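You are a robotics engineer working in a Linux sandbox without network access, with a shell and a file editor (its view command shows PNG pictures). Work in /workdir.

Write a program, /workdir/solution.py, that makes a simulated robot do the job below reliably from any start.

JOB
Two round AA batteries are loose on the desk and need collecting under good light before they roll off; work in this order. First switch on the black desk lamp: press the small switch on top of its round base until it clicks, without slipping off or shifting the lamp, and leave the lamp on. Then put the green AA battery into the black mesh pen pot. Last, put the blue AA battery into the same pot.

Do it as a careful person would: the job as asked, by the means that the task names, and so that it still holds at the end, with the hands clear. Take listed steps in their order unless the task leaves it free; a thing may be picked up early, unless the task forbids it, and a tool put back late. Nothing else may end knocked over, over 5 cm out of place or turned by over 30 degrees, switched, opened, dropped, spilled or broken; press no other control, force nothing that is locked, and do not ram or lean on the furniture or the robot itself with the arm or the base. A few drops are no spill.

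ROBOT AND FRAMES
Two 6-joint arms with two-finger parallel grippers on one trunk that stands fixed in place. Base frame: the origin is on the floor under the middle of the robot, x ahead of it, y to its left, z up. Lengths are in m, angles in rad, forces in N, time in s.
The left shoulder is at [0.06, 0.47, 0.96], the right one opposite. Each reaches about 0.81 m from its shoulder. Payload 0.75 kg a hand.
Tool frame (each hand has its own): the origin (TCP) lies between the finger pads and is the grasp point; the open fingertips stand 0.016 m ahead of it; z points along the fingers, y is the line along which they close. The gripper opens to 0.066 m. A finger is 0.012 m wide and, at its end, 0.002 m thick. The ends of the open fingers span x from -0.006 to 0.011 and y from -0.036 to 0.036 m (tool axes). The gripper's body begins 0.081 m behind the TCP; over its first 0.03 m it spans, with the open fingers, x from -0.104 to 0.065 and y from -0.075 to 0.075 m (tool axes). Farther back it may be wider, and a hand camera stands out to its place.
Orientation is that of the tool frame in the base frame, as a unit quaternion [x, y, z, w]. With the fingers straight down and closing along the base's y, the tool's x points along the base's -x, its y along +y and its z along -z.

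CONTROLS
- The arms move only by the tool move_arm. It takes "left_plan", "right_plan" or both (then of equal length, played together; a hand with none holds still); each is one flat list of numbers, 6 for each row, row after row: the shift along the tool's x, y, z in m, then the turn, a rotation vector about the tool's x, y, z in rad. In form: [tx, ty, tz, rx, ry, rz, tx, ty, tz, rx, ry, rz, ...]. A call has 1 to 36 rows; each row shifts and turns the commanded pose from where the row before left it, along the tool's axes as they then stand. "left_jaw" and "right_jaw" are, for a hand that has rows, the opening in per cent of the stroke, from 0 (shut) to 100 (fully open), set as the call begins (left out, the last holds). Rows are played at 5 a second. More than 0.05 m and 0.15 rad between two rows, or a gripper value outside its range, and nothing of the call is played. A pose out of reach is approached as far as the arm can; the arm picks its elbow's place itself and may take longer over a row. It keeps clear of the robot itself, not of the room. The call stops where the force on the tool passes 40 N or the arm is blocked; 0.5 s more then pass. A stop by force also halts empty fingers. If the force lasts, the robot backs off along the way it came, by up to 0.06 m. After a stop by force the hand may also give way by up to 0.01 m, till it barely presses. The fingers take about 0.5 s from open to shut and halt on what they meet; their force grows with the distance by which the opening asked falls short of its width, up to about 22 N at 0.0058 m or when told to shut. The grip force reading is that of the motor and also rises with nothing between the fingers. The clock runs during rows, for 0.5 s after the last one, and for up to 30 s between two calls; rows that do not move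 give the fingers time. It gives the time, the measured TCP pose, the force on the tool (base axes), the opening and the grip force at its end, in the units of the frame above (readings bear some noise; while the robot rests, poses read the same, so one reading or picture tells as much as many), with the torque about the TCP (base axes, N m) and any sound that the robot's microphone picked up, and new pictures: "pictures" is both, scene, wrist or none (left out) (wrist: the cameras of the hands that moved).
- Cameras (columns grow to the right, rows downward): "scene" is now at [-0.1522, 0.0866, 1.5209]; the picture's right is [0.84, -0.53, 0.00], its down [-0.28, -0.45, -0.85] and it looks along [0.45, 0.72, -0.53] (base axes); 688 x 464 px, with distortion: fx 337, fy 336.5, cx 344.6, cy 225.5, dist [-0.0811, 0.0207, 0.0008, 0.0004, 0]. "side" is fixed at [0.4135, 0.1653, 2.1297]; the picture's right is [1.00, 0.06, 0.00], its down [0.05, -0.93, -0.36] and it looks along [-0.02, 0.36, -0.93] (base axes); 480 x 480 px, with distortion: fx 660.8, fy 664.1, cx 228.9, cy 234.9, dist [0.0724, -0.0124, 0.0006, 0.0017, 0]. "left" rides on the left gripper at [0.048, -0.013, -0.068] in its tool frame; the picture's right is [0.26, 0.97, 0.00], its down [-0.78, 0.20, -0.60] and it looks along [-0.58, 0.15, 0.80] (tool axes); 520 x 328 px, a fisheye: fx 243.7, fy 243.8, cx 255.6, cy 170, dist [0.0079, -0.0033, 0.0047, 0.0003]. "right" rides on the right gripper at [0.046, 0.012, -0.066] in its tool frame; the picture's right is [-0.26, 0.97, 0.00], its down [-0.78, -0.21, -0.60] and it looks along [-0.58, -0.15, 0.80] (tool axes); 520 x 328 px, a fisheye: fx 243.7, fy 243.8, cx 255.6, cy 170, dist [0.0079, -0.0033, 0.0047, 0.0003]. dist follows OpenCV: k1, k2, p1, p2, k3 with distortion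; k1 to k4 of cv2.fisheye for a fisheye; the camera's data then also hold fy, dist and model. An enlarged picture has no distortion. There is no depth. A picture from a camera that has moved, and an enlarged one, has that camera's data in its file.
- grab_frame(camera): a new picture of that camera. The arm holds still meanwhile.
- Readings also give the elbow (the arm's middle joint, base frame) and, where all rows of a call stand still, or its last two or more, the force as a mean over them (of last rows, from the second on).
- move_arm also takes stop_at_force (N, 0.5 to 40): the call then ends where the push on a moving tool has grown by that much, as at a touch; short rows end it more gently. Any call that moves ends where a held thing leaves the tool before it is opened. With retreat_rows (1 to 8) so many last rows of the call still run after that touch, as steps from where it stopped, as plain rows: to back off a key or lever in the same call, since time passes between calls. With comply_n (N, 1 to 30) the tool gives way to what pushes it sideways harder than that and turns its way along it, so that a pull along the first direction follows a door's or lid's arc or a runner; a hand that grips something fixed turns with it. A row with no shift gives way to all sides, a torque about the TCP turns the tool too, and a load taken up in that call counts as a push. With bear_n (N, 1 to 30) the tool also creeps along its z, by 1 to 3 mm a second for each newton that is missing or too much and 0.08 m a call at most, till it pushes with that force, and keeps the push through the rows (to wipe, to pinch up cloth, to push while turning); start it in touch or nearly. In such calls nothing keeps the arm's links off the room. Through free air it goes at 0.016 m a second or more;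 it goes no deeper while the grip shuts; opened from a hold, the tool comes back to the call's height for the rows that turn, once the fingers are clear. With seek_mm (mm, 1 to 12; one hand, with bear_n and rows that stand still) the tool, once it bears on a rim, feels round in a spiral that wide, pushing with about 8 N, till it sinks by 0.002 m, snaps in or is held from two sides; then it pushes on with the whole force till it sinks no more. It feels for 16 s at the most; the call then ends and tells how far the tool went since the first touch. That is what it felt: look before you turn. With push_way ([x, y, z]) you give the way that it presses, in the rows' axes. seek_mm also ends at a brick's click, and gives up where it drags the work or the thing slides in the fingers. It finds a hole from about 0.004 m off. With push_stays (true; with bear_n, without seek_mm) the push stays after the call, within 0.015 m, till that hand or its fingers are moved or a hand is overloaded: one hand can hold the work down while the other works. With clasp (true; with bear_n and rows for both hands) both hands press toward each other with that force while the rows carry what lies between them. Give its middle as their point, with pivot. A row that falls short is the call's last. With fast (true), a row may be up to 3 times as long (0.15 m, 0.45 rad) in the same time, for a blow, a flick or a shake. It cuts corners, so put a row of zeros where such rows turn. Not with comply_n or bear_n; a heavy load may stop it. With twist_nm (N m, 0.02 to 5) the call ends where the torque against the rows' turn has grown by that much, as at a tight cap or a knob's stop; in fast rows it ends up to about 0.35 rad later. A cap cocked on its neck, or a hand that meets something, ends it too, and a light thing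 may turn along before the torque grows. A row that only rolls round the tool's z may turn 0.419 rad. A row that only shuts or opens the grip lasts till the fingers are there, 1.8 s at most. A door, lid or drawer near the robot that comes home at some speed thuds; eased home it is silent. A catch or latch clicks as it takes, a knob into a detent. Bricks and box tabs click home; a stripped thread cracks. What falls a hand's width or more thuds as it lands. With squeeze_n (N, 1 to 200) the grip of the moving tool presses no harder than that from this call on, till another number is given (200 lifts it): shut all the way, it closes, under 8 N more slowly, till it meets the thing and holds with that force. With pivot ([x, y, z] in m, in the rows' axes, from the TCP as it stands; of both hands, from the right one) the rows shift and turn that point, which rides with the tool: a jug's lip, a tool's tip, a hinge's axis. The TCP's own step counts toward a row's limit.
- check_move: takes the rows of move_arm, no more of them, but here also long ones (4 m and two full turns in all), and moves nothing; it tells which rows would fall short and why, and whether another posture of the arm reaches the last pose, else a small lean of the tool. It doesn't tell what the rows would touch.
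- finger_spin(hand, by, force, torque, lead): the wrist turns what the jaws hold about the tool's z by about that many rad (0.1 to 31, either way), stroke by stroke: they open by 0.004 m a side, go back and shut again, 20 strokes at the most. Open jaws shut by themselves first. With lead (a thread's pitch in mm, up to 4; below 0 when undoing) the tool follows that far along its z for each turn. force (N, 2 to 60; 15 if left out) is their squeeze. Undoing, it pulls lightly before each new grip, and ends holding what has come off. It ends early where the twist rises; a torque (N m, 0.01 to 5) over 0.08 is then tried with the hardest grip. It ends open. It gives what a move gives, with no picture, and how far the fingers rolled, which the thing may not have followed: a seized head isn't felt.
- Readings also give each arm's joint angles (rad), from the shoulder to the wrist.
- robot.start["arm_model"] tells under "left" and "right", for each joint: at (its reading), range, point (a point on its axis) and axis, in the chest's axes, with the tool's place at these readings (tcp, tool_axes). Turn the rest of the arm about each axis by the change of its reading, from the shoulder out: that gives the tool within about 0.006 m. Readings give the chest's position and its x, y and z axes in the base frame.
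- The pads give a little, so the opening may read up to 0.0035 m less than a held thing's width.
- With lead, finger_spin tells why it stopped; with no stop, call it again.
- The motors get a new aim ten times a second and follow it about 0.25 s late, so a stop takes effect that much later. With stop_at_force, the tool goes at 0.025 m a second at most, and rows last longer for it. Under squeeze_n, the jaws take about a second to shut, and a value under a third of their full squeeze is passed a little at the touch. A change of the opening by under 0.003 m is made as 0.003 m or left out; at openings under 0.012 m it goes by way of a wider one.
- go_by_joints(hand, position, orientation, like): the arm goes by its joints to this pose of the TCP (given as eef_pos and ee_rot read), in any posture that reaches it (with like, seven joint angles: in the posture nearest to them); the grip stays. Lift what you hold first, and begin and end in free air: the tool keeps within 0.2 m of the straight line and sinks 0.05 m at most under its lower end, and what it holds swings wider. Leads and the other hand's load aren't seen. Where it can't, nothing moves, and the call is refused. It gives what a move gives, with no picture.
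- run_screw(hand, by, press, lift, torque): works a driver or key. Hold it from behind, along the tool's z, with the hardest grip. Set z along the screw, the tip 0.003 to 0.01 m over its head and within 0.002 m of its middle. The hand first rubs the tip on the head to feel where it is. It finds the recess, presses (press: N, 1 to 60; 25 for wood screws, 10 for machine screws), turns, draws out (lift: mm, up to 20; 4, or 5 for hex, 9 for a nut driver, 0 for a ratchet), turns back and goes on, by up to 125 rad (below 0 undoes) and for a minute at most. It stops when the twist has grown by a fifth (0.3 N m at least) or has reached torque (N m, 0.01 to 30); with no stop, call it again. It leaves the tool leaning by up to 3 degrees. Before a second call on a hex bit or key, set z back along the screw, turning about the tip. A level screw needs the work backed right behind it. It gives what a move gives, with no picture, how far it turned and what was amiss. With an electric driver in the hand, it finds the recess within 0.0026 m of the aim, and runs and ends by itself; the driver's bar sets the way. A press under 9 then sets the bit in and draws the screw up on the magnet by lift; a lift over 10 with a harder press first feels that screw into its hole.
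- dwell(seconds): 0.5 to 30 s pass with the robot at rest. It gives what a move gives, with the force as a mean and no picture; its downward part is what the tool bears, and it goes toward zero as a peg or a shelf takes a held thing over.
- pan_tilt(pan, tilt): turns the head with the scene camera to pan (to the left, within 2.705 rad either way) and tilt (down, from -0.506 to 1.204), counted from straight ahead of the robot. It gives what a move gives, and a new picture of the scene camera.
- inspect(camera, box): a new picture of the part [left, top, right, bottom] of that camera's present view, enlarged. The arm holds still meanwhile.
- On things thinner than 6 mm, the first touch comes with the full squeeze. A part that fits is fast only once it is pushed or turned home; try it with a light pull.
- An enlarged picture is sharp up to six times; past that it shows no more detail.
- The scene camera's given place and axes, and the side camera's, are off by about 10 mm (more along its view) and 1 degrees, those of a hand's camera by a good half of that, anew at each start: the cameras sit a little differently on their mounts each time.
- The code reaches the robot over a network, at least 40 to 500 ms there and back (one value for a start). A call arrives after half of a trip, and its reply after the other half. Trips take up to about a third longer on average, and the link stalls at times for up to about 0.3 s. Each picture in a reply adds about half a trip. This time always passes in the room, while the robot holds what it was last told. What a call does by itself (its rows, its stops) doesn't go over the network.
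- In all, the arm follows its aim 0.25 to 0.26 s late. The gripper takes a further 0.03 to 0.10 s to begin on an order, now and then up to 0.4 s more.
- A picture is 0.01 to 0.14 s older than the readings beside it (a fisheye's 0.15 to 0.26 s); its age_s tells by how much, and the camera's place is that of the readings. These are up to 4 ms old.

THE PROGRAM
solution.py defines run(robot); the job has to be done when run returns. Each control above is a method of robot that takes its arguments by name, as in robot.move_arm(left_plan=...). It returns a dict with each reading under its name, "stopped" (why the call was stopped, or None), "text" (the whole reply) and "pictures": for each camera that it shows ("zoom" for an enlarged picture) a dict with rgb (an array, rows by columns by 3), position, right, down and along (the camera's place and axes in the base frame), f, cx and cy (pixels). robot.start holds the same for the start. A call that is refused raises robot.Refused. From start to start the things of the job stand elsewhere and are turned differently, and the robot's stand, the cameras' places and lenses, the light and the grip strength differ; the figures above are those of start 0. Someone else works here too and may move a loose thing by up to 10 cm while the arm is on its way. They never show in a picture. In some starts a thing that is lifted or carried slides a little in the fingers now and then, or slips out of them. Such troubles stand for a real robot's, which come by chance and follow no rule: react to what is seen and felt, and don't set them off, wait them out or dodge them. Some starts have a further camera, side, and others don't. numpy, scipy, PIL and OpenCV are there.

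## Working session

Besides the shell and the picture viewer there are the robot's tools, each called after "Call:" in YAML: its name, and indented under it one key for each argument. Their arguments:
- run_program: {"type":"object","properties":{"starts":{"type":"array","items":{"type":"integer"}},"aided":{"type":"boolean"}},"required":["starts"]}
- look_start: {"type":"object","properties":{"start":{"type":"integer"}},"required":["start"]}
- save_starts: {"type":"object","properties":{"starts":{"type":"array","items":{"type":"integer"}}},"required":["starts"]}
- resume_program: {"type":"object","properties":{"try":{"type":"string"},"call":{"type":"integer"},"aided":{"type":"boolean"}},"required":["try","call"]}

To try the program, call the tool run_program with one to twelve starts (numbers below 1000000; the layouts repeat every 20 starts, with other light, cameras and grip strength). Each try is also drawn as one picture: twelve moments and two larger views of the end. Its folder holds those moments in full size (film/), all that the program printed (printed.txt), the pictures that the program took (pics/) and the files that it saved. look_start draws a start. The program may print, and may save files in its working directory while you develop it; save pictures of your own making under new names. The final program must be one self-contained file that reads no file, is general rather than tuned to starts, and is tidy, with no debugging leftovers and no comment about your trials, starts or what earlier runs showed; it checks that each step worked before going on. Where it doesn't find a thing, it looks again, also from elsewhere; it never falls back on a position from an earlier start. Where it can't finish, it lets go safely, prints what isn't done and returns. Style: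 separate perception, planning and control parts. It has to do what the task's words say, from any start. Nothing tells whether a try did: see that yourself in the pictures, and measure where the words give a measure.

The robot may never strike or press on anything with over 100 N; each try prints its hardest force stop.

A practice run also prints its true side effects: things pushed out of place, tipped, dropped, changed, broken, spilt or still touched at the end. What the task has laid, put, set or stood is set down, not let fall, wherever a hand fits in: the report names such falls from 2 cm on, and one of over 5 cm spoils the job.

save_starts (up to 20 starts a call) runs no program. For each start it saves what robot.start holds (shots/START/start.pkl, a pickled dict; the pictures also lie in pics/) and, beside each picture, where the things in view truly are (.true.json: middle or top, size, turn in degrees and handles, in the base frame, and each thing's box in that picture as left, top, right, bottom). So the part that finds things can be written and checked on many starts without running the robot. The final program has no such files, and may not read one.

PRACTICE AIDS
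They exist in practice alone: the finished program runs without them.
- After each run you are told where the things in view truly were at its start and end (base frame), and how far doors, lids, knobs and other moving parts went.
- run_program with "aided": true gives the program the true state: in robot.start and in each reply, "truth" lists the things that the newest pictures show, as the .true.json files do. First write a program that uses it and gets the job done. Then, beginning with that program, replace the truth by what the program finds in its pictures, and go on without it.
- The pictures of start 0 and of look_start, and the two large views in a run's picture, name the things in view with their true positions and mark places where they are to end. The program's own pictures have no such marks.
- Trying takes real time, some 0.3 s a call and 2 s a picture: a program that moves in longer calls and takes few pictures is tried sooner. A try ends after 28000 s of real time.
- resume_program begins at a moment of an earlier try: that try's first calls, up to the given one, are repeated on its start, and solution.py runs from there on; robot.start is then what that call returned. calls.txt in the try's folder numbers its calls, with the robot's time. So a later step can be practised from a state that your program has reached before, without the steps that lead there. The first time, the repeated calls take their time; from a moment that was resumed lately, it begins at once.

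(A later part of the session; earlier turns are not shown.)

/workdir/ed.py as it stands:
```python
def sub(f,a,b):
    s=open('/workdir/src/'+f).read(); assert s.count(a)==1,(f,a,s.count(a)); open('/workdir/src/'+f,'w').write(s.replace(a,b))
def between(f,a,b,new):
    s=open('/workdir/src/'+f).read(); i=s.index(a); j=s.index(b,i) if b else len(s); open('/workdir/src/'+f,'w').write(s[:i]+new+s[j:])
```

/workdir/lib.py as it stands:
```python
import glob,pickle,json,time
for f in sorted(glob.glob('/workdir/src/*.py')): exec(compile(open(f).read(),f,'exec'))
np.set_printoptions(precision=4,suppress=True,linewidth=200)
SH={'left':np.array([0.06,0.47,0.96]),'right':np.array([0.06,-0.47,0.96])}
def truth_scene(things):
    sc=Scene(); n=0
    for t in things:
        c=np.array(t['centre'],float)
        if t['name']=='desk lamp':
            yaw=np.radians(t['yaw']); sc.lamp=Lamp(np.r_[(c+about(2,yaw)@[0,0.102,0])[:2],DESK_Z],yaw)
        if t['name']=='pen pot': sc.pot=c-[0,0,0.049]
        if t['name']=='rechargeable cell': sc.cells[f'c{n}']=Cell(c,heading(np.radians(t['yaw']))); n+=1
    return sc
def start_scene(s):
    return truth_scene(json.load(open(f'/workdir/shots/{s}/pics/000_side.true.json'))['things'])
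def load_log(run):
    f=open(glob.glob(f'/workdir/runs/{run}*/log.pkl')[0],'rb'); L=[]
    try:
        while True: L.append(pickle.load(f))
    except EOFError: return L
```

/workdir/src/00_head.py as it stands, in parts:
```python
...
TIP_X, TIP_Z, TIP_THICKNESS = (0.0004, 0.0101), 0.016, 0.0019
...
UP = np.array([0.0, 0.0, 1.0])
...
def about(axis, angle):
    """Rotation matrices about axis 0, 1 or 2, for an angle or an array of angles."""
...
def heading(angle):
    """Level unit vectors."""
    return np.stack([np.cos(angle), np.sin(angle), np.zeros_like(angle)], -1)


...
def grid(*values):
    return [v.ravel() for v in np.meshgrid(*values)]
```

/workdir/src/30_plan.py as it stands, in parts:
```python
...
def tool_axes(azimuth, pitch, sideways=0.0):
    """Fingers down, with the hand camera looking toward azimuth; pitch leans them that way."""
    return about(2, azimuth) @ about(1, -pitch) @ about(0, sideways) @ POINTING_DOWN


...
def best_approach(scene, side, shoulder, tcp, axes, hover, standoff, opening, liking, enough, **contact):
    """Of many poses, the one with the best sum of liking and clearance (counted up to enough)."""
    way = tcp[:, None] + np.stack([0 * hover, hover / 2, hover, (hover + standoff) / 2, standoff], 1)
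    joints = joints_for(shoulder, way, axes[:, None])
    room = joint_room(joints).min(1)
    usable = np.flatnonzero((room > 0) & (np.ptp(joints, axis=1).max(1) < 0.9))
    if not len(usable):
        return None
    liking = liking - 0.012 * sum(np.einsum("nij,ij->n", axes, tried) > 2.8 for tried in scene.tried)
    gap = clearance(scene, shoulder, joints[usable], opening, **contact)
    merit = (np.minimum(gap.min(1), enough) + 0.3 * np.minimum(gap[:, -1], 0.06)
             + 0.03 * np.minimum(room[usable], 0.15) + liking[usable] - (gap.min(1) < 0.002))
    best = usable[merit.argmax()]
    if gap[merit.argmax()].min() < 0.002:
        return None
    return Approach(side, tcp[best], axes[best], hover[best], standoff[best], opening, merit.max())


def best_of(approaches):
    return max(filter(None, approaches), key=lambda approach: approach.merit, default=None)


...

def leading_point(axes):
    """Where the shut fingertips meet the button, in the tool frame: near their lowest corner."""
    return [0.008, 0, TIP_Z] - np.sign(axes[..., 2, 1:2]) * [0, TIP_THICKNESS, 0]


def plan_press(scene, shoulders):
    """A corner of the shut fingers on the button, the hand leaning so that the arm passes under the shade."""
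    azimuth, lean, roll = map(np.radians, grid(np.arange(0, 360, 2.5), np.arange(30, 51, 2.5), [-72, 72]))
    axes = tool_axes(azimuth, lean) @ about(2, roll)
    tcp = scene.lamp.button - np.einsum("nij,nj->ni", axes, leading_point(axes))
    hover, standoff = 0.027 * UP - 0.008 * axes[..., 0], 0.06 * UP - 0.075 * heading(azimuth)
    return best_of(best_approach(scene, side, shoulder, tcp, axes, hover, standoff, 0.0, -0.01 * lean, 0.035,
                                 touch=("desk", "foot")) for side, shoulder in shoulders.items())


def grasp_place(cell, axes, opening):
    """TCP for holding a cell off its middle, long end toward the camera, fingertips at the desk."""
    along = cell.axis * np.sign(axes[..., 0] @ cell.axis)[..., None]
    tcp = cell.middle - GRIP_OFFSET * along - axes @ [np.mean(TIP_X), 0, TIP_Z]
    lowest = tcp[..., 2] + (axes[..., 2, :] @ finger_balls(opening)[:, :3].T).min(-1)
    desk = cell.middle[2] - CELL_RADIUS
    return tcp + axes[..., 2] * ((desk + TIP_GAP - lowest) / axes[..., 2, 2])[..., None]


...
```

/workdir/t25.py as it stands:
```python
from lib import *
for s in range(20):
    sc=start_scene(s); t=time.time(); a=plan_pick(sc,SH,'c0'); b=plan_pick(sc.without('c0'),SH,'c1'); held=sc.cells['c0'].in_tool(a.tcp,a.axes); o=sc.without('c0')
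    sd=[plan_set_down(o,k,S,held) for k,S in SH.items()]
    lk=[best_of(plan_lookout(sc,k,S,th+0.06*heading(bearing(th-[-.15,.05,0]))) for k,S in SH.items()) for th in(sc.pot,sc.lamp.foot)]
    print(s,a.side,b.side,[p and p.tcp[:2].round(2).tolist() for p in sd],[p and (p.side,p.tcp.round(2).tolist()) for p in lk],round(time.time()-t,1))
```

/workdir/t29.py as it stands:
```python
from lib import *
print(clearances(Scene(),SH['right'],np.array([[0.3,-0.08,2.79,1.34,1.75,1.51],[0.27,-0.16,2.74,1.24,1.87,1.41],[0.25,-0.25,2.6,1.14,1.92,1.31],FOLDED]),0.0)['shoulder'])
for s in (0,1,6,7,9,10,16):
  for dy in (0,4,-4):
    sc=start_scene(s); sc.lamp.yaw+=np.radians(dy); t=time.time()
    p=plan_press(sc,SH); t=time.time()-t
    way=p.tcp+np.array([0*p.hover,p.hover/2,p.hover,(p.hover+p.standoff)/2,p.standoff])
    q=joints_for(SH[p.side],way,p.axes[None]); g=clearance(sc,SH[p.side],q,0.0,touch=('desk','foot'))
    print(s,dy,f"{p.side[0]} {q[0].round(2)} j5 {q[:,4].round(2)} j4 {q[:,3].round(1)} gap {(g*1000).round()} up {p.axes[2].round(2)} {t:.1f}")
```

```bash
cd /workdir && python3 - <<'E'
from ed import *
between('30_plan.py','def leading_point','def grasp_place','''def leading_point(axes):
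    """Where the shut fingertips meet the button, in the tool frame: toward their lowest corner."""
    return [0.003, 0, TIP_Z] + np.clip(-axes[..., 2, :] / 0.3, -1, 1) * [0.005, TIP_THICKNESS, 0]


def plan_press(scene, shoulders):
    """Shut fingers on the button, the hand leaning so that the arm passes between stem and shade."""
    azimuth, lean, roll = map(np.radians, grid(np.arange(0, 360, 2.5), np.arange(35, 51, 2.5),
                                               [-100, -85, -70, 70, 85, 100]))
    axes = tool_axes(azimuth, lean) @ about(2, roll)
    tcp = scene.lamp.button - np.einsum("nij,nj->ni", axes, leading_point(axes))
    hover, standoff = 0.027 * UP - 0.008 * axes[..., 0], 0.06 * UP - 0.075 * heading(azimuth)
    liking = -0.01 * (lean + np.abs(roll))
    return best_of(best_approach(scene, side, shoulder, tcp, axes, hover, standoff, 0.0, liking, 0.035,
                                 touch=("desk", "foot")) for side, shoulder in shoulders.items())


''')
sub('30_plan.py','0.03 * np.minimum(room[usable], 0.15)','0.05 * np.minimum(room[usable], 0.2)')
E
python3 t29.py | cut -c1-190; python3 t25.py | tail -22 | cut -c1-200
```

```text
(array([0.0831, 0.0733, 0.0797, 0.2276]), array([-0.028 , -0.0258,  0.0079,  0.2509]))
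0 0 l [-0.04  0.99  1.04  0.87  1.16 -0.6 ] j5 [1.16 1.19 1.22 1.26 1.32] j4 [0.9 0.9 0.8 0.8 0.8] gap [24. 26. 30. 44. 62.] up [-0.24  0.66 -0.71] 0.5
0 4 l [-0.05  1.03  0.99  0.9   1.22 -0.64] j5 [1.22 1.24 1.27 1.32 1.38] j4 [0.9 0.9 0.9 0.9 0.8] gap [23. 27. 30. 44. 66.] up [-0.25  0.69 -0.68] 0.4
0 -4 l [-0.05  0.97  1.08  0.88  1.12 -0.6 ] j5 [1.12 1.15 1.17 1.22 1.27] j4 [0.9 0.9 0.9 0.8 0.8] gap [24. 28. 31. 45. 60.] up [-0.24  0.66 -0.71] 0.4
1 0 r [0.41 0.62 1.9  1.88 0.47 2.47] j5 [0.47 0.46 0.45 0.49 0.54] j4 [1.9 1.8 1.8 1.8 1.7] gap [28. 28. 27. 29. 36.] up [-0.07 -0.76 -0.64] 0.5
1 4 r [ 0.41  0.63  1.88  1.93  0.44 -0.85] j5 [0.44 0.43 0.43 0.47 0.5 ] j4 [1.9 1.8 1.7 1.8 1.7] gap [28. 35. 30. 35. 44.] up [-0.07  0.76 -0.64] 0.5
1 -4 r [0.44 0.6  1.94 2.08 0.42 2.62] j5 [0.42 0.4  0.38 0.42 0.46] j4 [2.1 2.  2.  1.9 1.9] gap [25. 23. 24. 26. 35.] up [-0.26 -0.72 -0.64] 0.5
6 0 r [0.6  0.58 2.   2.42 0.37 1.87] j5 [0.37 0.35 0.32 0.35 0.38] j4 [2.4 2.4 2.3 2.3 2.2] gap [28. 29. 29. 33. 42.] up [ 0.13 -0.75 -0.64] 0.5
6 4 r [0.54 0.6  1.94 1.99 0.45 2.39] j5 [0.45 0.44 0.42 0.46 0.51] j4 [2.  1.9 1.9 1.9 1.8] gap [27. 28. 27. 28. 36.] up [-0.07 -0.76 -0.64] 0.5
6 -4 r [ 0.75  0.56  2.02 -2.62  0.35 -2.27] j5 [0.35 0.31 0.28 0.32 0.34] j4 [-2.6 -2.6 -2.5 -2.5 -2.5] gap [21. 27. 30. 43. 65.] up [-0.26  0.72 -0.64] 0.5
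7 0 r [0.51 0.52 2.11 2.36 0.45 2.38] j5 [0.45 0.42 0.39 0.42 0.46] j4 [2.4 2.3 2.3 2.2 2.1] gap [23. 22. 24. 28. 37.] up [-0.26 -0.72 -0.64] 0.6
7 4 r [0.48 0.54 2.08 2.23 0.47 1.93] j5 [0.47 0.44 0.42 0.46 0.49] j4 [2.2 2.2 2.2 2.1 2. ] gap [28. 29. 30. 32. 41.] up [ 0.13 -0.75 -0.64] 0.6
7 -4 r [ 0.67  0.51  2.15 -2.77  0.41 -2.14] j5 [0.41 0.37 0.33 0.36 0.37] j4 [-2.8 -2.8 -2.7 -2.7 -2.6] gap [21. 26. 29. 43. 65.] up [-0.26  0.72 -0.64] 0.6
9 0 r [ 0.44  0.48  2.23  2.68  0.46 -1.68] j5 [0.46 0.43 0.39 0.41 0.42] j4 [2.7 2.6 2.5 2.5 2.5] gap [21. 32. 29. 40. 55.] up [-0.26  0.72 -0.64] 0.7
9 4 r [ 0.42  0.48  2.21  2.58  0.47 -1.61] j5 [0.47 0.43 0.4  0.42 0.44] j4 [2.6 2.5 2.4 2.4 2.3] gap [21. 34. 34. 46. 60.] up [-0.26  0.72 -0.64] 0.7
9 -4 r [0.43 0.48 2.25 2.62 0.49 1.66] j5 [0.49 0.46 0.42 0.44 0.45] j4 [2.6 2.6 2.6 2.5 2.4] gap [25. 26. 28. 34. 45.] up [ 0.13 -0.75 -0.64] 0.7
10 0 r [ 0.74  0.57  2.01 -2.72  0.33 -2.21] j5 [0.33 0.3  0.26 0.29 0.32] j4 [-2.7 -2.7 -2.7 -2.6 -2.6] gap [21. 27. 31. 44. 66.] up [-0.26  0.72 -0.64] 0.6
10 4 r [0.57 0.59 1.96 2.11 0.42 2.6 ] j5 [0.42 0.4  0.38 0.42 0.46] j4 [2.1 2.1 2.  2.  1.9] gap [25. 23. 25. 27. 35.] up [-0.26 -0.72 -0.64] 0.6
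10 -4 r [ 0.78  0.56  2.02 -2.47  0.37 -2.37] j5 [0.37 0.34 0.3  0.34 0.37] j4 [-2.5 -2.4 -2.4 -2.3 -2.3] gap [21. 26. 29. 43. 65.] up [-0.26  0.72 -0.64] 0.6
16 0 r [ 0.85  0.64  1.85 -2.23  0.31 -2.6 ] j5 [0.31 0.29 0.27 0.31 0.35] j4 [-2.2 -2.2 -2.1 -2.1 -2.1] gap [20. 25. 28. 42. 64.] up [-0.26  0.72 -0.64] 0.7
16 4 r [0.67 0.65 1.83 2.11 0.34 2.41] j5 [0.34 0.32 0.3  0.34 0.38] j4 [2.1 2.1 2.  2.  2. ] gap [27. 28. 27. 31. 38.] up [-0.07 -0.76 -0.64] 0.6
16 -4 r [ 0.86  0.63  1.86 -2.13  0.35 -2.65] j5 [0.35 0.32 0.3  0.35 0.39] j4 [-2.1 -2.1 -2.  -2.  -2. ] gap [21. 26. 29. 43. 65.] up [-0.26  0.72 -0.64] 0.6
0 left left [[0.35, 0.73], None] [('left', [0.48, 0.82, 1.02]), ('left', [0.49, 0.73, 0.95])] 1.1
1 left left [[0.38, 0.13], [0.33, -0.01]] [('left', [0.48, 0.13, 1.0]), ('right', [0.37, -0.11, 0.95])] 1.3
2 left left [[0.38, 0.03], [0.36, 0.01]] [('left', [0.49, 0.14, 1.0]), ('right', [0.37, -0.11, 0.95])] 1.0
3 left left [[0.41, -0.0], [0.41, -0.0]] [('left', [0.55, 0.19, 0.98]), ('right', [0.37, -0.11, 0.95])] 0.8
4 left left [[0.43, 0.09], [0.37, 0.06]] [('left', [0.53, 0.13, 0.98]), ('right', [0.37, -0.11, 0.95])] 0.9
5 left left [[0.44, 0.13], [0.39, 0.01]] [('left', [0.54, 0.18, 0.98]), ('right', [0.37, -0.11, 0.95])] 0.8
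6 left left [[0.39, 0.16], None] [('left', [0.51, 0.15, 1.0]), ('left', [0.45, 0.05, 0.95])] 0.9
7 left left [[0.37, 0.0], [0.37, 0.0]] [('left', [0.48, 0.12, 1.0]), ('left', [0.45, 0.0, 0.95])] 1.1
8 left left [[0.41, 0.14], [0.36, 0.04]] [('left', [0.45, 0.07, 0.98]), ('left', [0.45, 0.0, 0.95])] 0.9
9 right left [[0.36, -0.03], [0.39, -0.01]] [('left', [0.47, 0.1, 1.0]), ('right', [0.3, -0.22, 0.95])] 1.1
10 left left [[0.36, 0.04], [0.36, 0.04]] [('left', [0.5, 0.12, 1.02]), ('left', [0.45, 0.06, 0.95])] 0.9
11 left left [[0.41, 0.15], [0.36, 0.03]] [('left', [0.51, 0.15, 1.0]), ('left', [0.45, 0.06, 0.95])] 1.0
12 left right [[0.41, 0.08], [0.37, 0.03]] [('left', [0.51, 0.15, 0.98]), ('left', [0.45, 0.0, 0.95])] 0.8
13 left left [[0.42, 0.09], [0.39, 0.02]] [('left', [0.51, 0.12, 0.98]), ('left', [0.45, 0.0, 0.95])] 1.1
14 left left [[0.31, 0.0], [0.31, -0.01]] [('left', [0.45, 0.08, 1.0]), ('left', [0.45, 0.0, 0.95])] 1.3
15 left left [[0.45, 0.14], [0.43, 0.02]] [('left', [0.55, 0.19, 0.98]), ('right', [0.37, -0.11, 0.95])] 0.9
16 left left [[0.34, 0.17], [0.31, 0.06]] [('left', [0.51, 0.16, 1.02]), ('left', [0.51, 0.11, 0.95])] 1.1
17 left left [[0.42, 0.12], [0.35, 0.02]] [('left', [0.53, 0.17, 0.98]), ('right', [0.37, -0.11, 0.95])] 0.9
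18 left left [[0.33, 0.15], [0.38, -0.03]] [('left', [0.47, 0.12, 1.0]), ('right', [0.37, -0.11, 0.95])] 1.1
19 left left [[0.32, 0.13], [0.32, 0.01]] [('left', [0.46, 0.08, 1.02]), ('left', [0.45, 0.0, 0.95])] 1.4
```

```bash
cd /workdir && cat src/10_view.py src/16_cell.py; cat t19.py; sed -n '/def bright/,/^def [a-z]*(/p;/def draw/,/^def [a-z]*(/p;/def tile/,/^def [a-z]*(/p' t1*.py t[2-9].py geo.py | head -40
```

```text
# ------------------------------------------------------------------ perception

class View:
    """One picture with its camera."""

    def __init__(self, picture, origin=None, axes=None):
        self.rgb = np.asarray(picture["rgb"], np.float32)
        self.grey = self.rgb.mean(2)
        self.size = np.array(self.grey.shape[::-1])
        if origin is None:
            origin = picture["position"]
            axes = np.column_stack([picture["right"], picture["down"], picture["along"]])
        self.origin = np.array(origin, float)
        self.axes = Rotation.from_matrix(axes).as_matrix()
        self.focal = np.array([picture["f"], picture.get("fy", picture["f"])], float)
        self.centre = np.array([picture["cx"], picture["cy"]], float)
        self.dist = np.array(picture.get("dist", np.zeros(5)), float)
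        self.fisheye = picture.get("model") == "fisheye"
        self._smooth = {}

    def project(self, points):
        """Pixels of points; those outside the lens's field land far off the picture."""
        x, y, z = np.moveaxis((points - self.origin) @ self.axes, -1, 0)
        k = self.dist
        radius = np.maximum(np.hypot(x, y), 1e-9)
        if self.fisheye:
            angle = np.arctan2(radius, z)
            seen = angle < 1.08
            a2 = angle * angle
            scale = angle * (1 + a2 * (k[0] + a2 * (k[1] + a2 * (k[2] + a2 * k[3])))) / radius
            u, v = x * scale, y * scale
        else:
            seen = radius < 2.0 * z
            x, y = x / np.maximum(z, 1e-3), y / np.maximum(z, 1e-3)
            r2 = x * x + y * y
            scale = 1 + r2 * (k[0] + r2 * (k[1] + r2 * k[4]))
            u = x * scale + 2 * k[2] * x * y + k[3] * (r2 + 2 * x * x)
            v = y * scale + 2 * k[3] * x * y + k[2] * (r2 + 2 * y * y)
        return np.where(seen[..., None], np.stack([u, v], -1) * self.focal + self.centre, -1e4)

    def rays(self, pixels):
        pixels = np.asarray(pixels, float)
        flat = ((pixels - self.centre) / self.focal).reshape(-1, 1, 2)
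        lens = cv2.fisheye if self.fisheye else cv2
        xy = lens.undistortPoints(flat, np.eye(3), self.dist).reshape(pixels.shape)
        return unit(np.concatenate([xy, np.ones_like(xy[..., :1])], -1) @ self.axes.T)

    def on_level(self, pixels, z):
        rays = self.rays(pixels)
        return self.origin + rays * ((z - self.origin[2]) / np.minimum(rays[..., 2:], -0.02))

    def holds(self, pixels, border=2):
        return np.all((pixels > border) & (pixels < self.size - 1 - border), -1)

    def pixels_per_m(self, point):
        offset = point - self.origin
        return self.focal[0] / (np.linalg.norm(offset) if self.fisheye else offset @ self.axes[:, 2])

    def brightness(self, pixels, blur=0.7):
        blur = round(float(blur), 1)
        if blur not in self._smooth:
            self._smooth[blur] = cv2.GaussianBlur(self.grey, (0, 0), blur)
        return ndimage.map_coordinates(self._smooth[blur], [pixels[..., 1], pixels[..., 0]],
                                       order=1, mode="nearest")


# An outline is an array (3, ..., n, 3): points, directions along it, and
# directions toward the side that is expected to look lighter.

def line(start, end, lighter, count):
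    share = (np.arange(count)[:, None] + 0.5) / count
    start, end, lighter = (np.asarray(v, float)[..., None, :] for v in (start, end, lighter))
    return np.stack(np.broadcast_arrays(start + share * (end - start), unit(end - start), lighter))


def arc(centre, radius, middle, half, count, lighter=1):
    """Part of a level circle; lighter is 1 for its outside and -1 for its inside."""
    share = (2 * np.arange(count) + 1) / count - 1
    angle = np.asarray(middle)[..., None] + np.asarray(half)[..., None] * share
    out = heading(angle)
    return np.stack(np.broadcast_arrays(centre[..., None, :] + radius * out,
                                        heading(angle + np.pi / 2), lighter * out))


def flanks(view, start, end, radius, count):
    """The two edges of a dark rod as the camera sees it."""
    across = unit(np.cross(end - start, start - view.origin))
    return join(*(line(start + radius * side, end + radius * side, side, count) for side in (across, -across)))


def join(*outlines):
    return np.concatenate(outlines, -2)


def shifted(outline, shifts):
    return np.stack(np.broadcast_arrays(outline[0] + shifts[..., None, :], outline[1], outline[2]))


def trace(view, outline):
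    """Pixels of an outline, and its normals in the picture toward the lighter side."""
    points, along, lighter = outline
    pixels = view.project(points)
    tangent = unit(view.project(points + 1e-4 * along) - pixels)
    normal = tangent[..., ::-1] * [1, -1]
    side = np.sum(normal * (view.project(points + 1e-4 * lighter) - pixels), -1, keepdims=True)
    return pixels, normal * np.sign(side)


def contrast(view, outline, step):
    """How well the picture shows each outline: -1 to 1 for each of its points."""
    pixels, normal = trace(view, outline)
    light, dark = (view.brightness(pixels + s * normal, max(0.6 * step, 0.5)) for s in (step, -step))
    return np.tanh((light - dark) / (0.1 * (light + dark) + 2)) * view.holds(pixels)


def nearest_edges(view, outline, reach):
    """For each point of an outline: the best edge across it, the normal and a weight."""
    pixels, normal = trace(view, outline)
    offsets = np.arange(-reach - 1.5, reach + 1.6, 0.5)
    profile = view.brightness(pixels[:, None] + offsets[:, None] * normal[:, None])
    rise = profile[:, 4:] - profile[:, :-4]
    offsets = offsets[2:-2]
    strength = np.clip(rise / (0.15 * (profile[:, 4:] + profile[:, :-4]) + 3), 0, None)
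    peak = (rise[:, 1:-1] >= rise[:, :-2]) & (rise[:, 1:-1] > rise[:, 2:])
    merit = peak * strength[:, 1:-1] * np.exp(-0.5 * (offsets[1:-1] / reach) ** 2)
    row, best = np.arange(len(pixels)), merit.argmax(1) + 1
    before, at, after = (rise[row, best + i] for i in (-1, 0, 1))
    shift = offsets[best] + np.clip(0.25 * (after - before) / np.maximum(2 * at - before - after, 1e-6), -0.5, 0.5)
    weight = np.minimum(strength[row, best], 1) * (merit.max(1) > 0) * view.holds(pixels)
    return pixels + shift[:, None] * normal, normal, weight


def fit_outlines(views, model, start, spread, reaches):
    """Move the parameters of model(parameters, view) until its outlines lie on edges.

    spread is how far each parameter may be from start, reaches the pixels searched in
    each round. Returns the parameters and the share of points that found their edge.
    """
    start, spread = np.asarray(start, float), np.asarray(spread, float)
    x = np.zeros(len(start))

    def pixels(at):
        return np.concatenate([v.project(model(start + at * spread, v)[0]) for v in views])

    for reach in reaches:
        found = [nearest_edges(v, model(start + x * spread, v), reach) for v in views]
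        edge, normal, weight = (np.concatenate(part) for part in zip(*found))
        here = pixels(x)
        miss = np.sum((edge - here) * normal, 1)
        slope = np.stack([np.sum((pixels(x + 1e-3 * e) - here) * normal, 1) / 1e-3
                          for e in np.eye(len(x))], 1)
        weight = weight * (np.abs(slope).max(1) < 1e4)
        step = np.zeros(len(x))
        for scale in np.geomspace(reach, max(0.15 * reach, 0.5), 6):
            w = weight / (1 + ((miss - slope @ step) / scale) ** 2) ** 2
            step = np.linalg.solve(slope.T @ (w[:, None] * slope) + np.eye(len(x)), slope.T @ (w * miss) - x)
        x = x + step
    hit = (np.abs(miss - slope @ step) < 1.0) & (weight > 0.25)
    return start + x * spread, float(hit.mean())


def best_places(view, model, places, step, count=1):
    """The places, well apart, where model(places, view) fits best; each with its score."""
    score = np.concatenate([contrast(view, model(part, view), step).mean(-1)
                            for part in np.array_split(places, len(places) // 3000 + 1)])
    found = []
    for _ in range(count):
        found.append((places[score.argmax()], float(score.max())))
        score = np.where(level_distance(places, found[-1][0]) < 0.03, -1, score)
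    return found


def fix_place(view, model, guess, doubt, detail, depth=0.0):
    """Place and score of a thing whose edges are detail or more apart.

    It lies within doubt of the guess on its level, and within depth along the line of sight.
    """
    scale, sight = view.pixels_per_m(guess), guess - view.origin
    step = max(detail / 2 * scale, 1.0)
    shifts = np.arange(-doubt, doubt, max(0.8 * step / scale, doubt / 50))
    stride = 1.2 * detail / np.ptp(model(guess, view)[0][:, 0])
    layers = round(depth / np.linalg.norm(sight) / stride)
    offsets = (sight + np.column_stack(grid(shifts, shifts, [0]))) * (1 + stride * np.arange(-layers, layers + 1)[:, None, None])
    (place, _), = best_places(view, model, view.origin + offsets.reshape(-1, 3), step)
    ways = np.array([[1, 0, 0], [0, 1, 0], unit(place - view.origin)])
    x, _ = fit_outlines([view], lambda x, _: model(place + x @ ways, view), np.zeros(3),
                        [0.004, 0.004, max(depth, 0.0005)], [2 * step, 1.2 * step + 1, 2])
    place = place + x @ ways
    return place, float(contrast(view, model(place, view), step).mean())


def desk_places(view, shoulders):
    """Places on the desk that are in the picture and within an arm's reach."""
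    places = np.column_stack(grid(np.arange(-0.2, 0.85, 0.005), np.arange(-1.25, 1.25, 0.005), [DESK_Z]))
    return places[within_reach(places, shoulders) & view.holds(view.project(places))]


def within_reach(places, shoulders):
    beside_deck = np.any(np.abs(places - DECK_MIDDLE)[..., :2] > DECK_HALF[:2], -1)
    return beside_deck & (np.min([level_distance(places, s) for s in shoulders.values()], 0) < REACH)


def colour_mask(view, colour):
    rgb = cv2.GaussianBlur(view.rgb, (0, 0), 0.6)
    own, others = rgb[..., COLOUR_CHANNELS[colour]], np.delete(rgb, COLOUR_CHANNELS[colour], 2).max(2)
    tint = (own - others) / (own + 15)
    return tint > 0.17 + np.clip(np.median(tint), -0.03, 0.08)


def colour_patches(view, colour, scale):
    """The pixels of each patch of a colour that could be a cell, at scale pixels a metre."""
    mask = colour_mask(view, colour)
    if scale > 1000:
        mask = ndimage.binary_opening(mask, np.ones((3, 3)))
    labels = ndimage.label(ndimage.maximum_filter(mask, 2 * int(0.003 * scale) + 3))[0] * mask
    patches = [np.argwhere(labels[box] == label)[:, ::-1] + [box[1].start, box[0].start]
               for label, box in enumerate(ndimage.find_objects(labels), 1)]
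    return [patch for patch in patches if 5e-5 < len(patch) / scale ** 2 < 3e-3]


def cell_surface(view, middle, axis, stations, half_angle):
    """Pixels of the side of a cell that faces the camera, at stations along its axis."""
    across = unit(np.cross(axis, view.origin - middle))
    along, angle = (v[:, None] for v in grid(stations, np.linspace(-half_angle, half_angle, 13)))
    return view.project(middle + along * axis
                        + CELL_RADIUS * (np.cos(angle) * np.cross(across, axis) + np.sin(angle) * across))


def fit_sleeve(view, patch, guess, normal, doubt):
    """Move a cell until its sleeve covers the patch; also the misfit in m.

    doubt is for its slide along and across its axis, its turn about the normal and its distance.
    """
    directions = heading(np.linspace(0, 2 * np.pi, 24, endpoint=False))[:, :2].T
    directions = directions[:, view.holds(patch[(patch @ directions).argmax(0)], border=0)]
    extent = (patch @ directions).max(0) + MASK_SHRINKAGE
    ends = np.array([-0.5, 0.5]) * (CELL_LENGTH - CELL_CAP)
    ways = np.array([guess.axis, np.cross(normal, guess.axis), np.zeros(3), unit(guess.sleeve - view.origin)])

    def moved(x):
        return Cell.with_sleeve(guess.sleeve + x @ ways, turn(x[2] * normal) @ guess.axis)

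    def misses(x):
        cell = moved(x)
        pixels = cell_surface(view, cell.sleeve, cell.axis, ends, 1.45)
        return ((pixels @ directions).max(0) - extent) / view.pixels_per_m(guess.middle)

    x = least_squares(lambda x: np.r_[misses(x) / 0.002, x / doubt], np.zeros(4), x_scale=[0.002, 0.002, 0.1, 0.002]).x
    return moved(x), float(np.sqrt(np.mean(misses(x) ** 2)))


def with_cap(view, cell):
    """The cell with its axis toward the metal cap, which is the end with more shine."""
    stations = (CELL_LENGTH - CELL_CAP) / 2 + np.linspace(0.15, 0.75, 5) * CELL_CAP
    shine = [view.brightness(cell_surface(view, cell.sleeve, end * cell.axis, stations, 1.0)) for end in (1, -1)]
    shine = [values.mean() + 2 * values.std() for values in shine]
    if DEBUG: print('    shine', np.round(shine))
    return Cell.with_sleeve(cell.sleeve, cell.axis if shine[0] > shine[1] else -cell.axis)


def lies_on_grey(view, place):
    pixels = view.project(place + 0.036 * heading(np.linspace(0, 2 * np.pi, 40)))
    column, row = np.clip(pixels.round().astype(int), 0, view.size - 1).T
    rgb = view.rgb[row, column]
    return np.mean(np.ptp(rgb, axis=1) / (rgb.max(1) + 15) < 0.42) > 0.8


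def colour_spots(view, colour, near):
    """Small patches of a colour on the level of the point near, the closest first: pixels and places."""
    spots = [(patch, view.on_level(patch, near[2])) for patch in colour_patches(view, colour, view.pixels_per_m(near))]
    spots = [(patch, points) for patch, points in spots
             if level_distance(points, points.mean(0)).max() < 0.8 * CELL_LENGTH and lies_on_grey(view, points.mean(0))]
    return sorted(spots, key=lambda spot: level_distance(spot[1].mean(0), near))


def lying_cell(view, colour, near, radius, depth=0.0001):
    """The cell of a colour that lies within radius of the point near, or None."""
    for patch, points in colour_spots(view, colour, near):
        middle = points.mean(0)
        axis = unit(np.linalg.svd(points - middle, full_matrices=False)[2][0] * [1, 1, 0])
        cell, misfit = fit_sleeve(view, patch, Cell.with_sleeve(middle, axis), UP, [0.02, 0.02, 2, depth])
        if DEBUG: print('   ', colour, ((cell.sleeve - near) * 1000).round(1), 'misfit', round(misfit * 1000, 1))
        if level_distance(middle, near) < radius and misfit < 0.0015 + 1.8 / view.pixels_per_m(middle):
            return with_cap(view, cell)
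    return None


def held_cell(view, colour, guess, closing):
    """The cell between the fingers, which may have slid across their closing line; None if unseen."""
    patches = colour_patches(view, colour, view.pixels_per_m(guess.sleeve))
    fits = [fit_sleeve(view, patch, guess, closing, [0.01, 0.003, 0.25, 0.0001]) for patch in patches]
    fits = [fit for fit in fits if np.linalg.norm(fit[0].middle - guess.middle) < 0.02]
    cell, misfit = min(fits, key=lambda fit: fit[1], default=(None, np.inf))
    if DEBUG: print('    held', round(misfit * 1000, 1))
    return cell if misfit < 0.003 else None


def shows_in_pot(view, colour, pot, heights):
    """Whether a good part of a coloured sleeve shows within the pot's wall at one of these heights."""
    disc = np.column_stack(grid(*[np.arange(-POT_RADIUS, POT_RADIUS, 0.001)] * 2, [0]))
    disc, mask, area = disc[np.linalg.norm(disc, axis=1) < POT_RADIUS - POT_RIM], colour_mask(view, colour), 0
    for height in heights:
        pixels = view.project(pot + height * UP + disc)
        column, row = pixels[view.holds(pixels)].round().astype(int).T
        area = max(area, mask[row, column].sum() * 0.001 ** 2)
    if DEBUG: print('    in pot', colour, round(area * 1e6))
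    return area > 0.15 * 2 * CELL_RADIUS * (CELL_LENGTH - CELL_CAP)


from t10 import *
from lag2 import load_dir
def pictures(d):
    """list of (camera, picture dict with rgb, latest reply with readings, log index)"""
    L=load_dir(d); fs=sorted(glob.glob(d+'/pics/*.png'))[len(L[0][2]['pictures']):]; out=[]; last=L[0][2]
    for i,(n,k,r) in enumerate(L[1:],1):
        if 'left_eef_pos' in r: last=r
        for c,p in r['pictures'].items():
            f=fs[len(out)]; assert f.endswith(c+'.png'),(f,c); p=dict(p); p['rgb']=cv2.imread(f)[...,::-1]; p['file']=f; out.append((c,p,last,i))
    return out
def pose(r,side): return np.array(r[side+'_eef_pos']),Rotation.from_quat(r[side+'_ee_rot']).as_matrix()
if __name__=='__main__':
    P=[x for x in pictures('runs/013_start61') if x[0]=='right']; L=load_dir('runs/013_start61'); tcp,A=pose(L[0][2],'right'); c=L[0][2]['pictures']['right']
    o=(c['position']-tcp)@A; ax=A.T@np.column_stack([c['right'],c['down'],c['along']]); print(o)
    o2,ax2,sh=fit_hand_mount({0.066:P[0][1],0.0:P[1][1]},o,ax); print(o2,np.degrees(Rotation.from_matrix(ax2@ax.T).as_rotvec()),sh)
    lamp=start_scene(1).lamp; ims=[]
    for _,p,r,i in P:
        tcp,A=pose(r,'right'); v=View(p,tcp+A@o2,A@ax2); im=bright(v,2)
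        o_=finger_outline(r['right_grip_width'])@A.T; o_[0]+=tcp; draw(im,v,o_,2,(0,0,255))
        draw(im,v,foot_outline(lamp.foot,v),2); draw(im,v,button_outline(lamp.button,v),2); 
        for a,b,rr in LAMP_RODS: draw(im,v,line(*lamp.place([a,b]),UP,20),2)
        draw(im,v,pot_outline(start_scene(1).pot,v),2)
        ims.append(im); print(r['right_joint angles'])
    tile(ims,'t.png',2)
def draw(im,v,o,k,c=(0,255,255)):
    for u in (v.project(o[0]).reshape(-1,2)+0.5)*k: 
        if abs(u).max()<1e4: cv2.circle(im,tuple(u.round().astype(int)),1,c,-1)
if __name__=='__main__':
    v=load('runs/010_start10/pics/011_zoom'); sc=start_scene(10)
    def foot(x,v):
        t=bearing(v.origin-x[:3])
        return join(arc(x[:3],BASE_RADIUS,t,1.5,40),arc(x[:3]+x[3]*UP,BASE_RADIUS,t+np.pi,1.5,40))
    r=np.arange(-.04,.04,.002); sh=np.column_stack(grid(r,r,[0])); s=contrast(v,shifted(foot(np.r_[sc.lamp.foot,.012],v),sh),3).mean(-1)
    x,share=fit_outlines([v],foot,np.r_[sc.lamp.foot+sh[s.argmax()],.012],[.005,.005,.02,.005],[5,3,2]); print(s.max(),x,share)
    im=bright(v,2); draw(im,v,foot(x,v),2); draw(im,v,arc(x[:3]+BUTTON,BUTTON_RADIUS,0,np.pi,20),2,(0,0,255))
    off=x[:3]-sc.lamp.foot
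    v=load('runs/010_start10/pics/012_zoom')
    def pot(x,v):
        p=x[:3]; t=bearing(v.origin-p); top=p+x[3]*UP
        return join(arc(p,x[4],t,1.4,30),arc(top,x[8],t+np.pi,1.6,30),arc(top-x[5]*UP,x[8]-x[6],t+np.pi,1.2,30,-1),arc(top,x[8]-x[6],t,1.2,30,-1),arc(top-x[5]*UP,x[8],t,1.2,30),arc(p+x[7]*UP,x[4],t,1.2,30,-1))
    x0=np.r_[sc.pot+off,.098,.04,.004,.003,.005,.04]
    r=np.arange(-.01,.01,.001); sh=np.column_stack(grid(r,r,[0])); s=contrast(v,shifted(pot(x0,v),sh),2).mean(-1); x0[:3]+=sh[s.argmax()]
    x,share=fit_outlines([v],pot,x0,[.005,.005,.001,.004,.002,.002,.002,.002,.002],[5,3,2]); print(s.max(),x,share)
    im2=bright(v,2); draw(im2,v,pot(x,v),2)
    tile([im[200:850,300:1100],im2[100:800,400:1000]],'t.png',2)
from t10 import *
import lib
def desk_places(view):
    p=np.column_stack(grid(np.arange(0.2,0.86,0.005),np.arange(-1.1,1.1,0.005),[DESK_Z]))
    p=p[np.min([level_distance(p,s) for s in SH.values()],0)<0.74]
    return p[view.holds(view.project(p))]
lib.DEBUG=True
if __name__=='__main__':
  for s in range(40,52):
    d=f'runs/011_start{s}/pics/'; sc=start_scene(s%20); print('---',s)
    v=load(d+'009_scene'); t=time.time(); P=desk_places(v)
    print([(f[:2],round(c,2)) for f,c in best_places(v,foot_outline,P,1.5,2)])
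    L=lamp_candidates(v,P); print([(l.foot[:2]-sc.lamp.foot[:2],round(stem_score(v,l),2),np.degrees(l.yaw).round()) for l in L],round(time.time()-t,1))
    C=pot_candidates(v,P); print(C[0]-sc.pot,round(time.time()-t,1))
    if s>40:
        v=load(d+'010_scene'); P=desk_places(v); l=fit_lamp(load(d+'011_zoom'),lamp_candidates(v,P)[0]); lib.DEBUG=False; c=pot_candidates(v,P)[0]; lib.DEBUG=True; p=fit_pot(load(d+'012_zoom'),c); print('errs',(l.foot-sc.lamp.foot)*1000,None if p is None else (p-sc.pot)*1000)
from t10 import *
for n in('000','009','010'):
    v=load(f'runs/011_start44/pics/{n}_scene'); print(v.origin,v.axes[:,2],v.axes[:,0])
```

```bash
cd /workdir && ls && wc -l src/*.py && cat src/00_head.py src/05_things.py
```

```text
base_exp.py
build.py
devlog.py
dump.py
dump2.py
ed.py
exp1.py
exp2.py
exp3.py
exp4.py
fingerfit.py
g1.py
g2.py
g3.py
g4.py
g5.py
g6.py
gam.py
geo.py
kin.py
lag.py
lag2.py
lag3.py
lag4.py
lib.py
mont.py
pics
plot.py
pnp.py
runs
shots
sol_v1.py
sol_v2.py
solution.py
src
src_v1
start0
stiff.py
t.png
t10.py
t11.py
t12.py
t13.py
t14.py
t15.py
t16.py
t17.py
t18.py
t19.py
t2.png
t2.py
t20.py
t21.py
t22.py
t23.py
t24.py
t25.py
t26.py
t27.py
t28.py
t29.py
t3.py
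t30.py
t31.py
t32.py
t4.py
t5.py
t6.py
t7.py
t8.py
t9.py
t_plan.py
tile.py
   90 src/00_head.py
    3 src/01_debug.py
   54 src/05_things.py
  202 src/10_view.py
   49 src/12_hand.py
   84 src/14_lamp.py
  107 src/16_cell.py
  301 src/30_plan.py
  242 src/40_control.py
  293 src/50_job.py
 1425 total
"""Switch on the desk lamp, then put the green and the blue AA cell into the pen pot.

Parts: geometry, perception (pictures -> places), planning (places -> poses and
paths), control (poses -> robot calls) and the job itself. Units: m, rad, N.
"""
from dataclasses import dataclass, field, replace

import cv2
import numpy as np
from scipy import ndimage
from scipy.optimize import least_squares
from scipy.spatial.transform import Rotation

# Sizes of the things. The lamp's parts are given from the middle of its foot.
DESK_Z = 0.76
CELL_RADIUS, CELL_LENGTH, CELL_CAP = 0.0071, 0.050, 0.012
COLOUR_CHANNELS = {"green": 1, "blue": 2}
MASK_SHRINKAGE = 0.8  # pixels that a coloured patch loses at its edge
POT_RADIUS, POT_HEIGHT, POT_RIM, POT_BAND = 0.040, 0.098, 0.003, 0.006
BASE_RADIUS, BASE_WALL = 0.085, 0.013
BUTTON, BUTTON_RADIUS, BUTTON_HEIGHT = np.array([0.047, -0.030, 0.025]), 0.0077, 0.0045
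STEM_FOOT, STEM_KNEE, STEM_END = np.array([[0, 0, 0.045], [0, 0.045, 0.275], [0, -0.17, 0.41]])
STEM_SPREAD, STEM_RADIUS = np.array([0.009, 0, 0]), 0.0035
LAMP_RODS = [((0, 0, 0.02), (0, 0, 0.04), 0.017), ((0, 0.012, 0.06), (0, 0.033, 0.15), 0.007),
             (STEM_FOOT + STEM_SPREAD, STEM_KNEE + STEM_SPREAD, STEM_RADIUS),
             (STEM_FOOT - STEM_SPREAD, STEM_KNEE - STEM_SPREAD, STEM_RADIUS), (STEM_KNEE, STEM_END, 0.014)]
SHADE_MOUTH, SHADE_TOP = np.array([[0, -0.222, 0.325], [0, -0.188, 0.452]])
SHADE_PROFILE = (0, 0.015, 0.075, 0.13), (0.07, 0.069, 0.031, 0.028)

# The robot's own deck, and how far from a shoulder the desk can be reached.
DECK_MIDDLE, DECK_HALF = np.array([-0.15, 0, 0.435]), np.array([0.345, 0.66, 0.4])
REACH = 0.74

# A finger in the tool frame: its tip, and how two of its edges run back from there (x, y per m).
TIP_X, TIP_Z, TIP_THICKNESS = (0.0004, 0.0101), 0.016, 0.0019
OUTER_SLOPE, INNER_SLOPE = (0.2055, 0.4232), (-0.3522, 0.0953)
HAND_CAMERA, SIGHT_LINE = np.array([[0.047, 0, -0.067], [-0.04, 0, 0.084]])
FULL_OPENING, RELEASE_OPENING = 0.066, 0.020
GRIP_OFFSET, TIP_GAP = 0.007, 0.001

UP = np.array([0.0, 0.0, 1.0])


class Trouble(Exception):
    """A step did not work out."""


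# ------------------------------------------------------------------ geometry

def unit(v):
    return v / np.maximum(np.linalg.norm(v, axis=-1, keepdims=True), 1e-12)


def turn(rotvec):
    return Rotation.from_rotvec(rotvec).as_matrix()


def about(axis, angle):
    """Rotation matrices about axis 0, 1 or 2, for an angle or an array of angles."""
    angle = np.asarray(angle, float)
    i, j = (axis + 1) % 3, (axis + 2) % 3
    m = np.zeros(angle.shape + (3, 3))
    m[..., axis, axis] = 1
    m[..., i, i] = m[..., j, j] = np.cos(angle)
    m[..., j, i] = np.sin(angle)
    m[..., i, j] = -np.sin(angle)
    return m


def heading(angle):
    """Level unit vectors."""
    return np.stack([np.cos(angle), np.sin(angle), np.zeros_like(angle)], -1)


def bearing(v):
    return np.arctan2(v[..., 1], v[..., 0])


def level_distance(a, b):
    return np.linalg.norm((a - b)[..., :2], axis=-1)


def wrap(angle):
    return (angle + np.pi) % (2 * np.pi) - np.pi


def grid(*values):
    return [v.ravel() for v in np.meshgrid(*values)]


# ------------------------------------------------------------------ the things

@dataclass
class Lamp:
    foot: np.ndarray
    yaw: float

    def place(self, offsets):
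        return self.foot + np.asarray(offsets) @ about(2, self.yaw).T

    @property
    def button(self):
        return self.place(BUTTON)


@dataclass
class Cell:
    """A cell; its axis points toward the metal cap."""
    middle: np.ndarray
    axis: np.ndarray

    @property
    def sleeve(self):
        """The middle of the coloured part."""
        return self.middle - CELL_CAP / 2 * self.axis

    @staticmethod
    def with_sleeve(sleeve, axis):
        return Cell(sleeve + CELL_CAP / 2 * axis, axis)

    def points(self, count=7):
        reach = CELL_LENGTH / 2 - CELL_RADIUS / 2
        return self.middle + np.linspace(-reach, reach, count)[:, None] * self.axis

    def in_tool(self, tcp, axes):
        return Cell((self.middle - tcp) @ axes, self.axis @ axes)

    def in_base(self, tcp, axes):
        return Cell(tcp + axes @ self.middle, axes @ self.axis)


@dataclass
class Scene:
    """What is known of the desk: the lamp, the middle of the pot's foot, the loose cells,
    and the hand orientations with which the present step has failed."""
    lamp: Lamp = None
    pot: np.ndarray = None
    cells: dict = field(default_factory=dict)
    tried: list = field(default_factory=list)

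    def without(self, colour):
        return replace(self, cells={name: cell for name, cell in self.cells.items() if name != colour})
```

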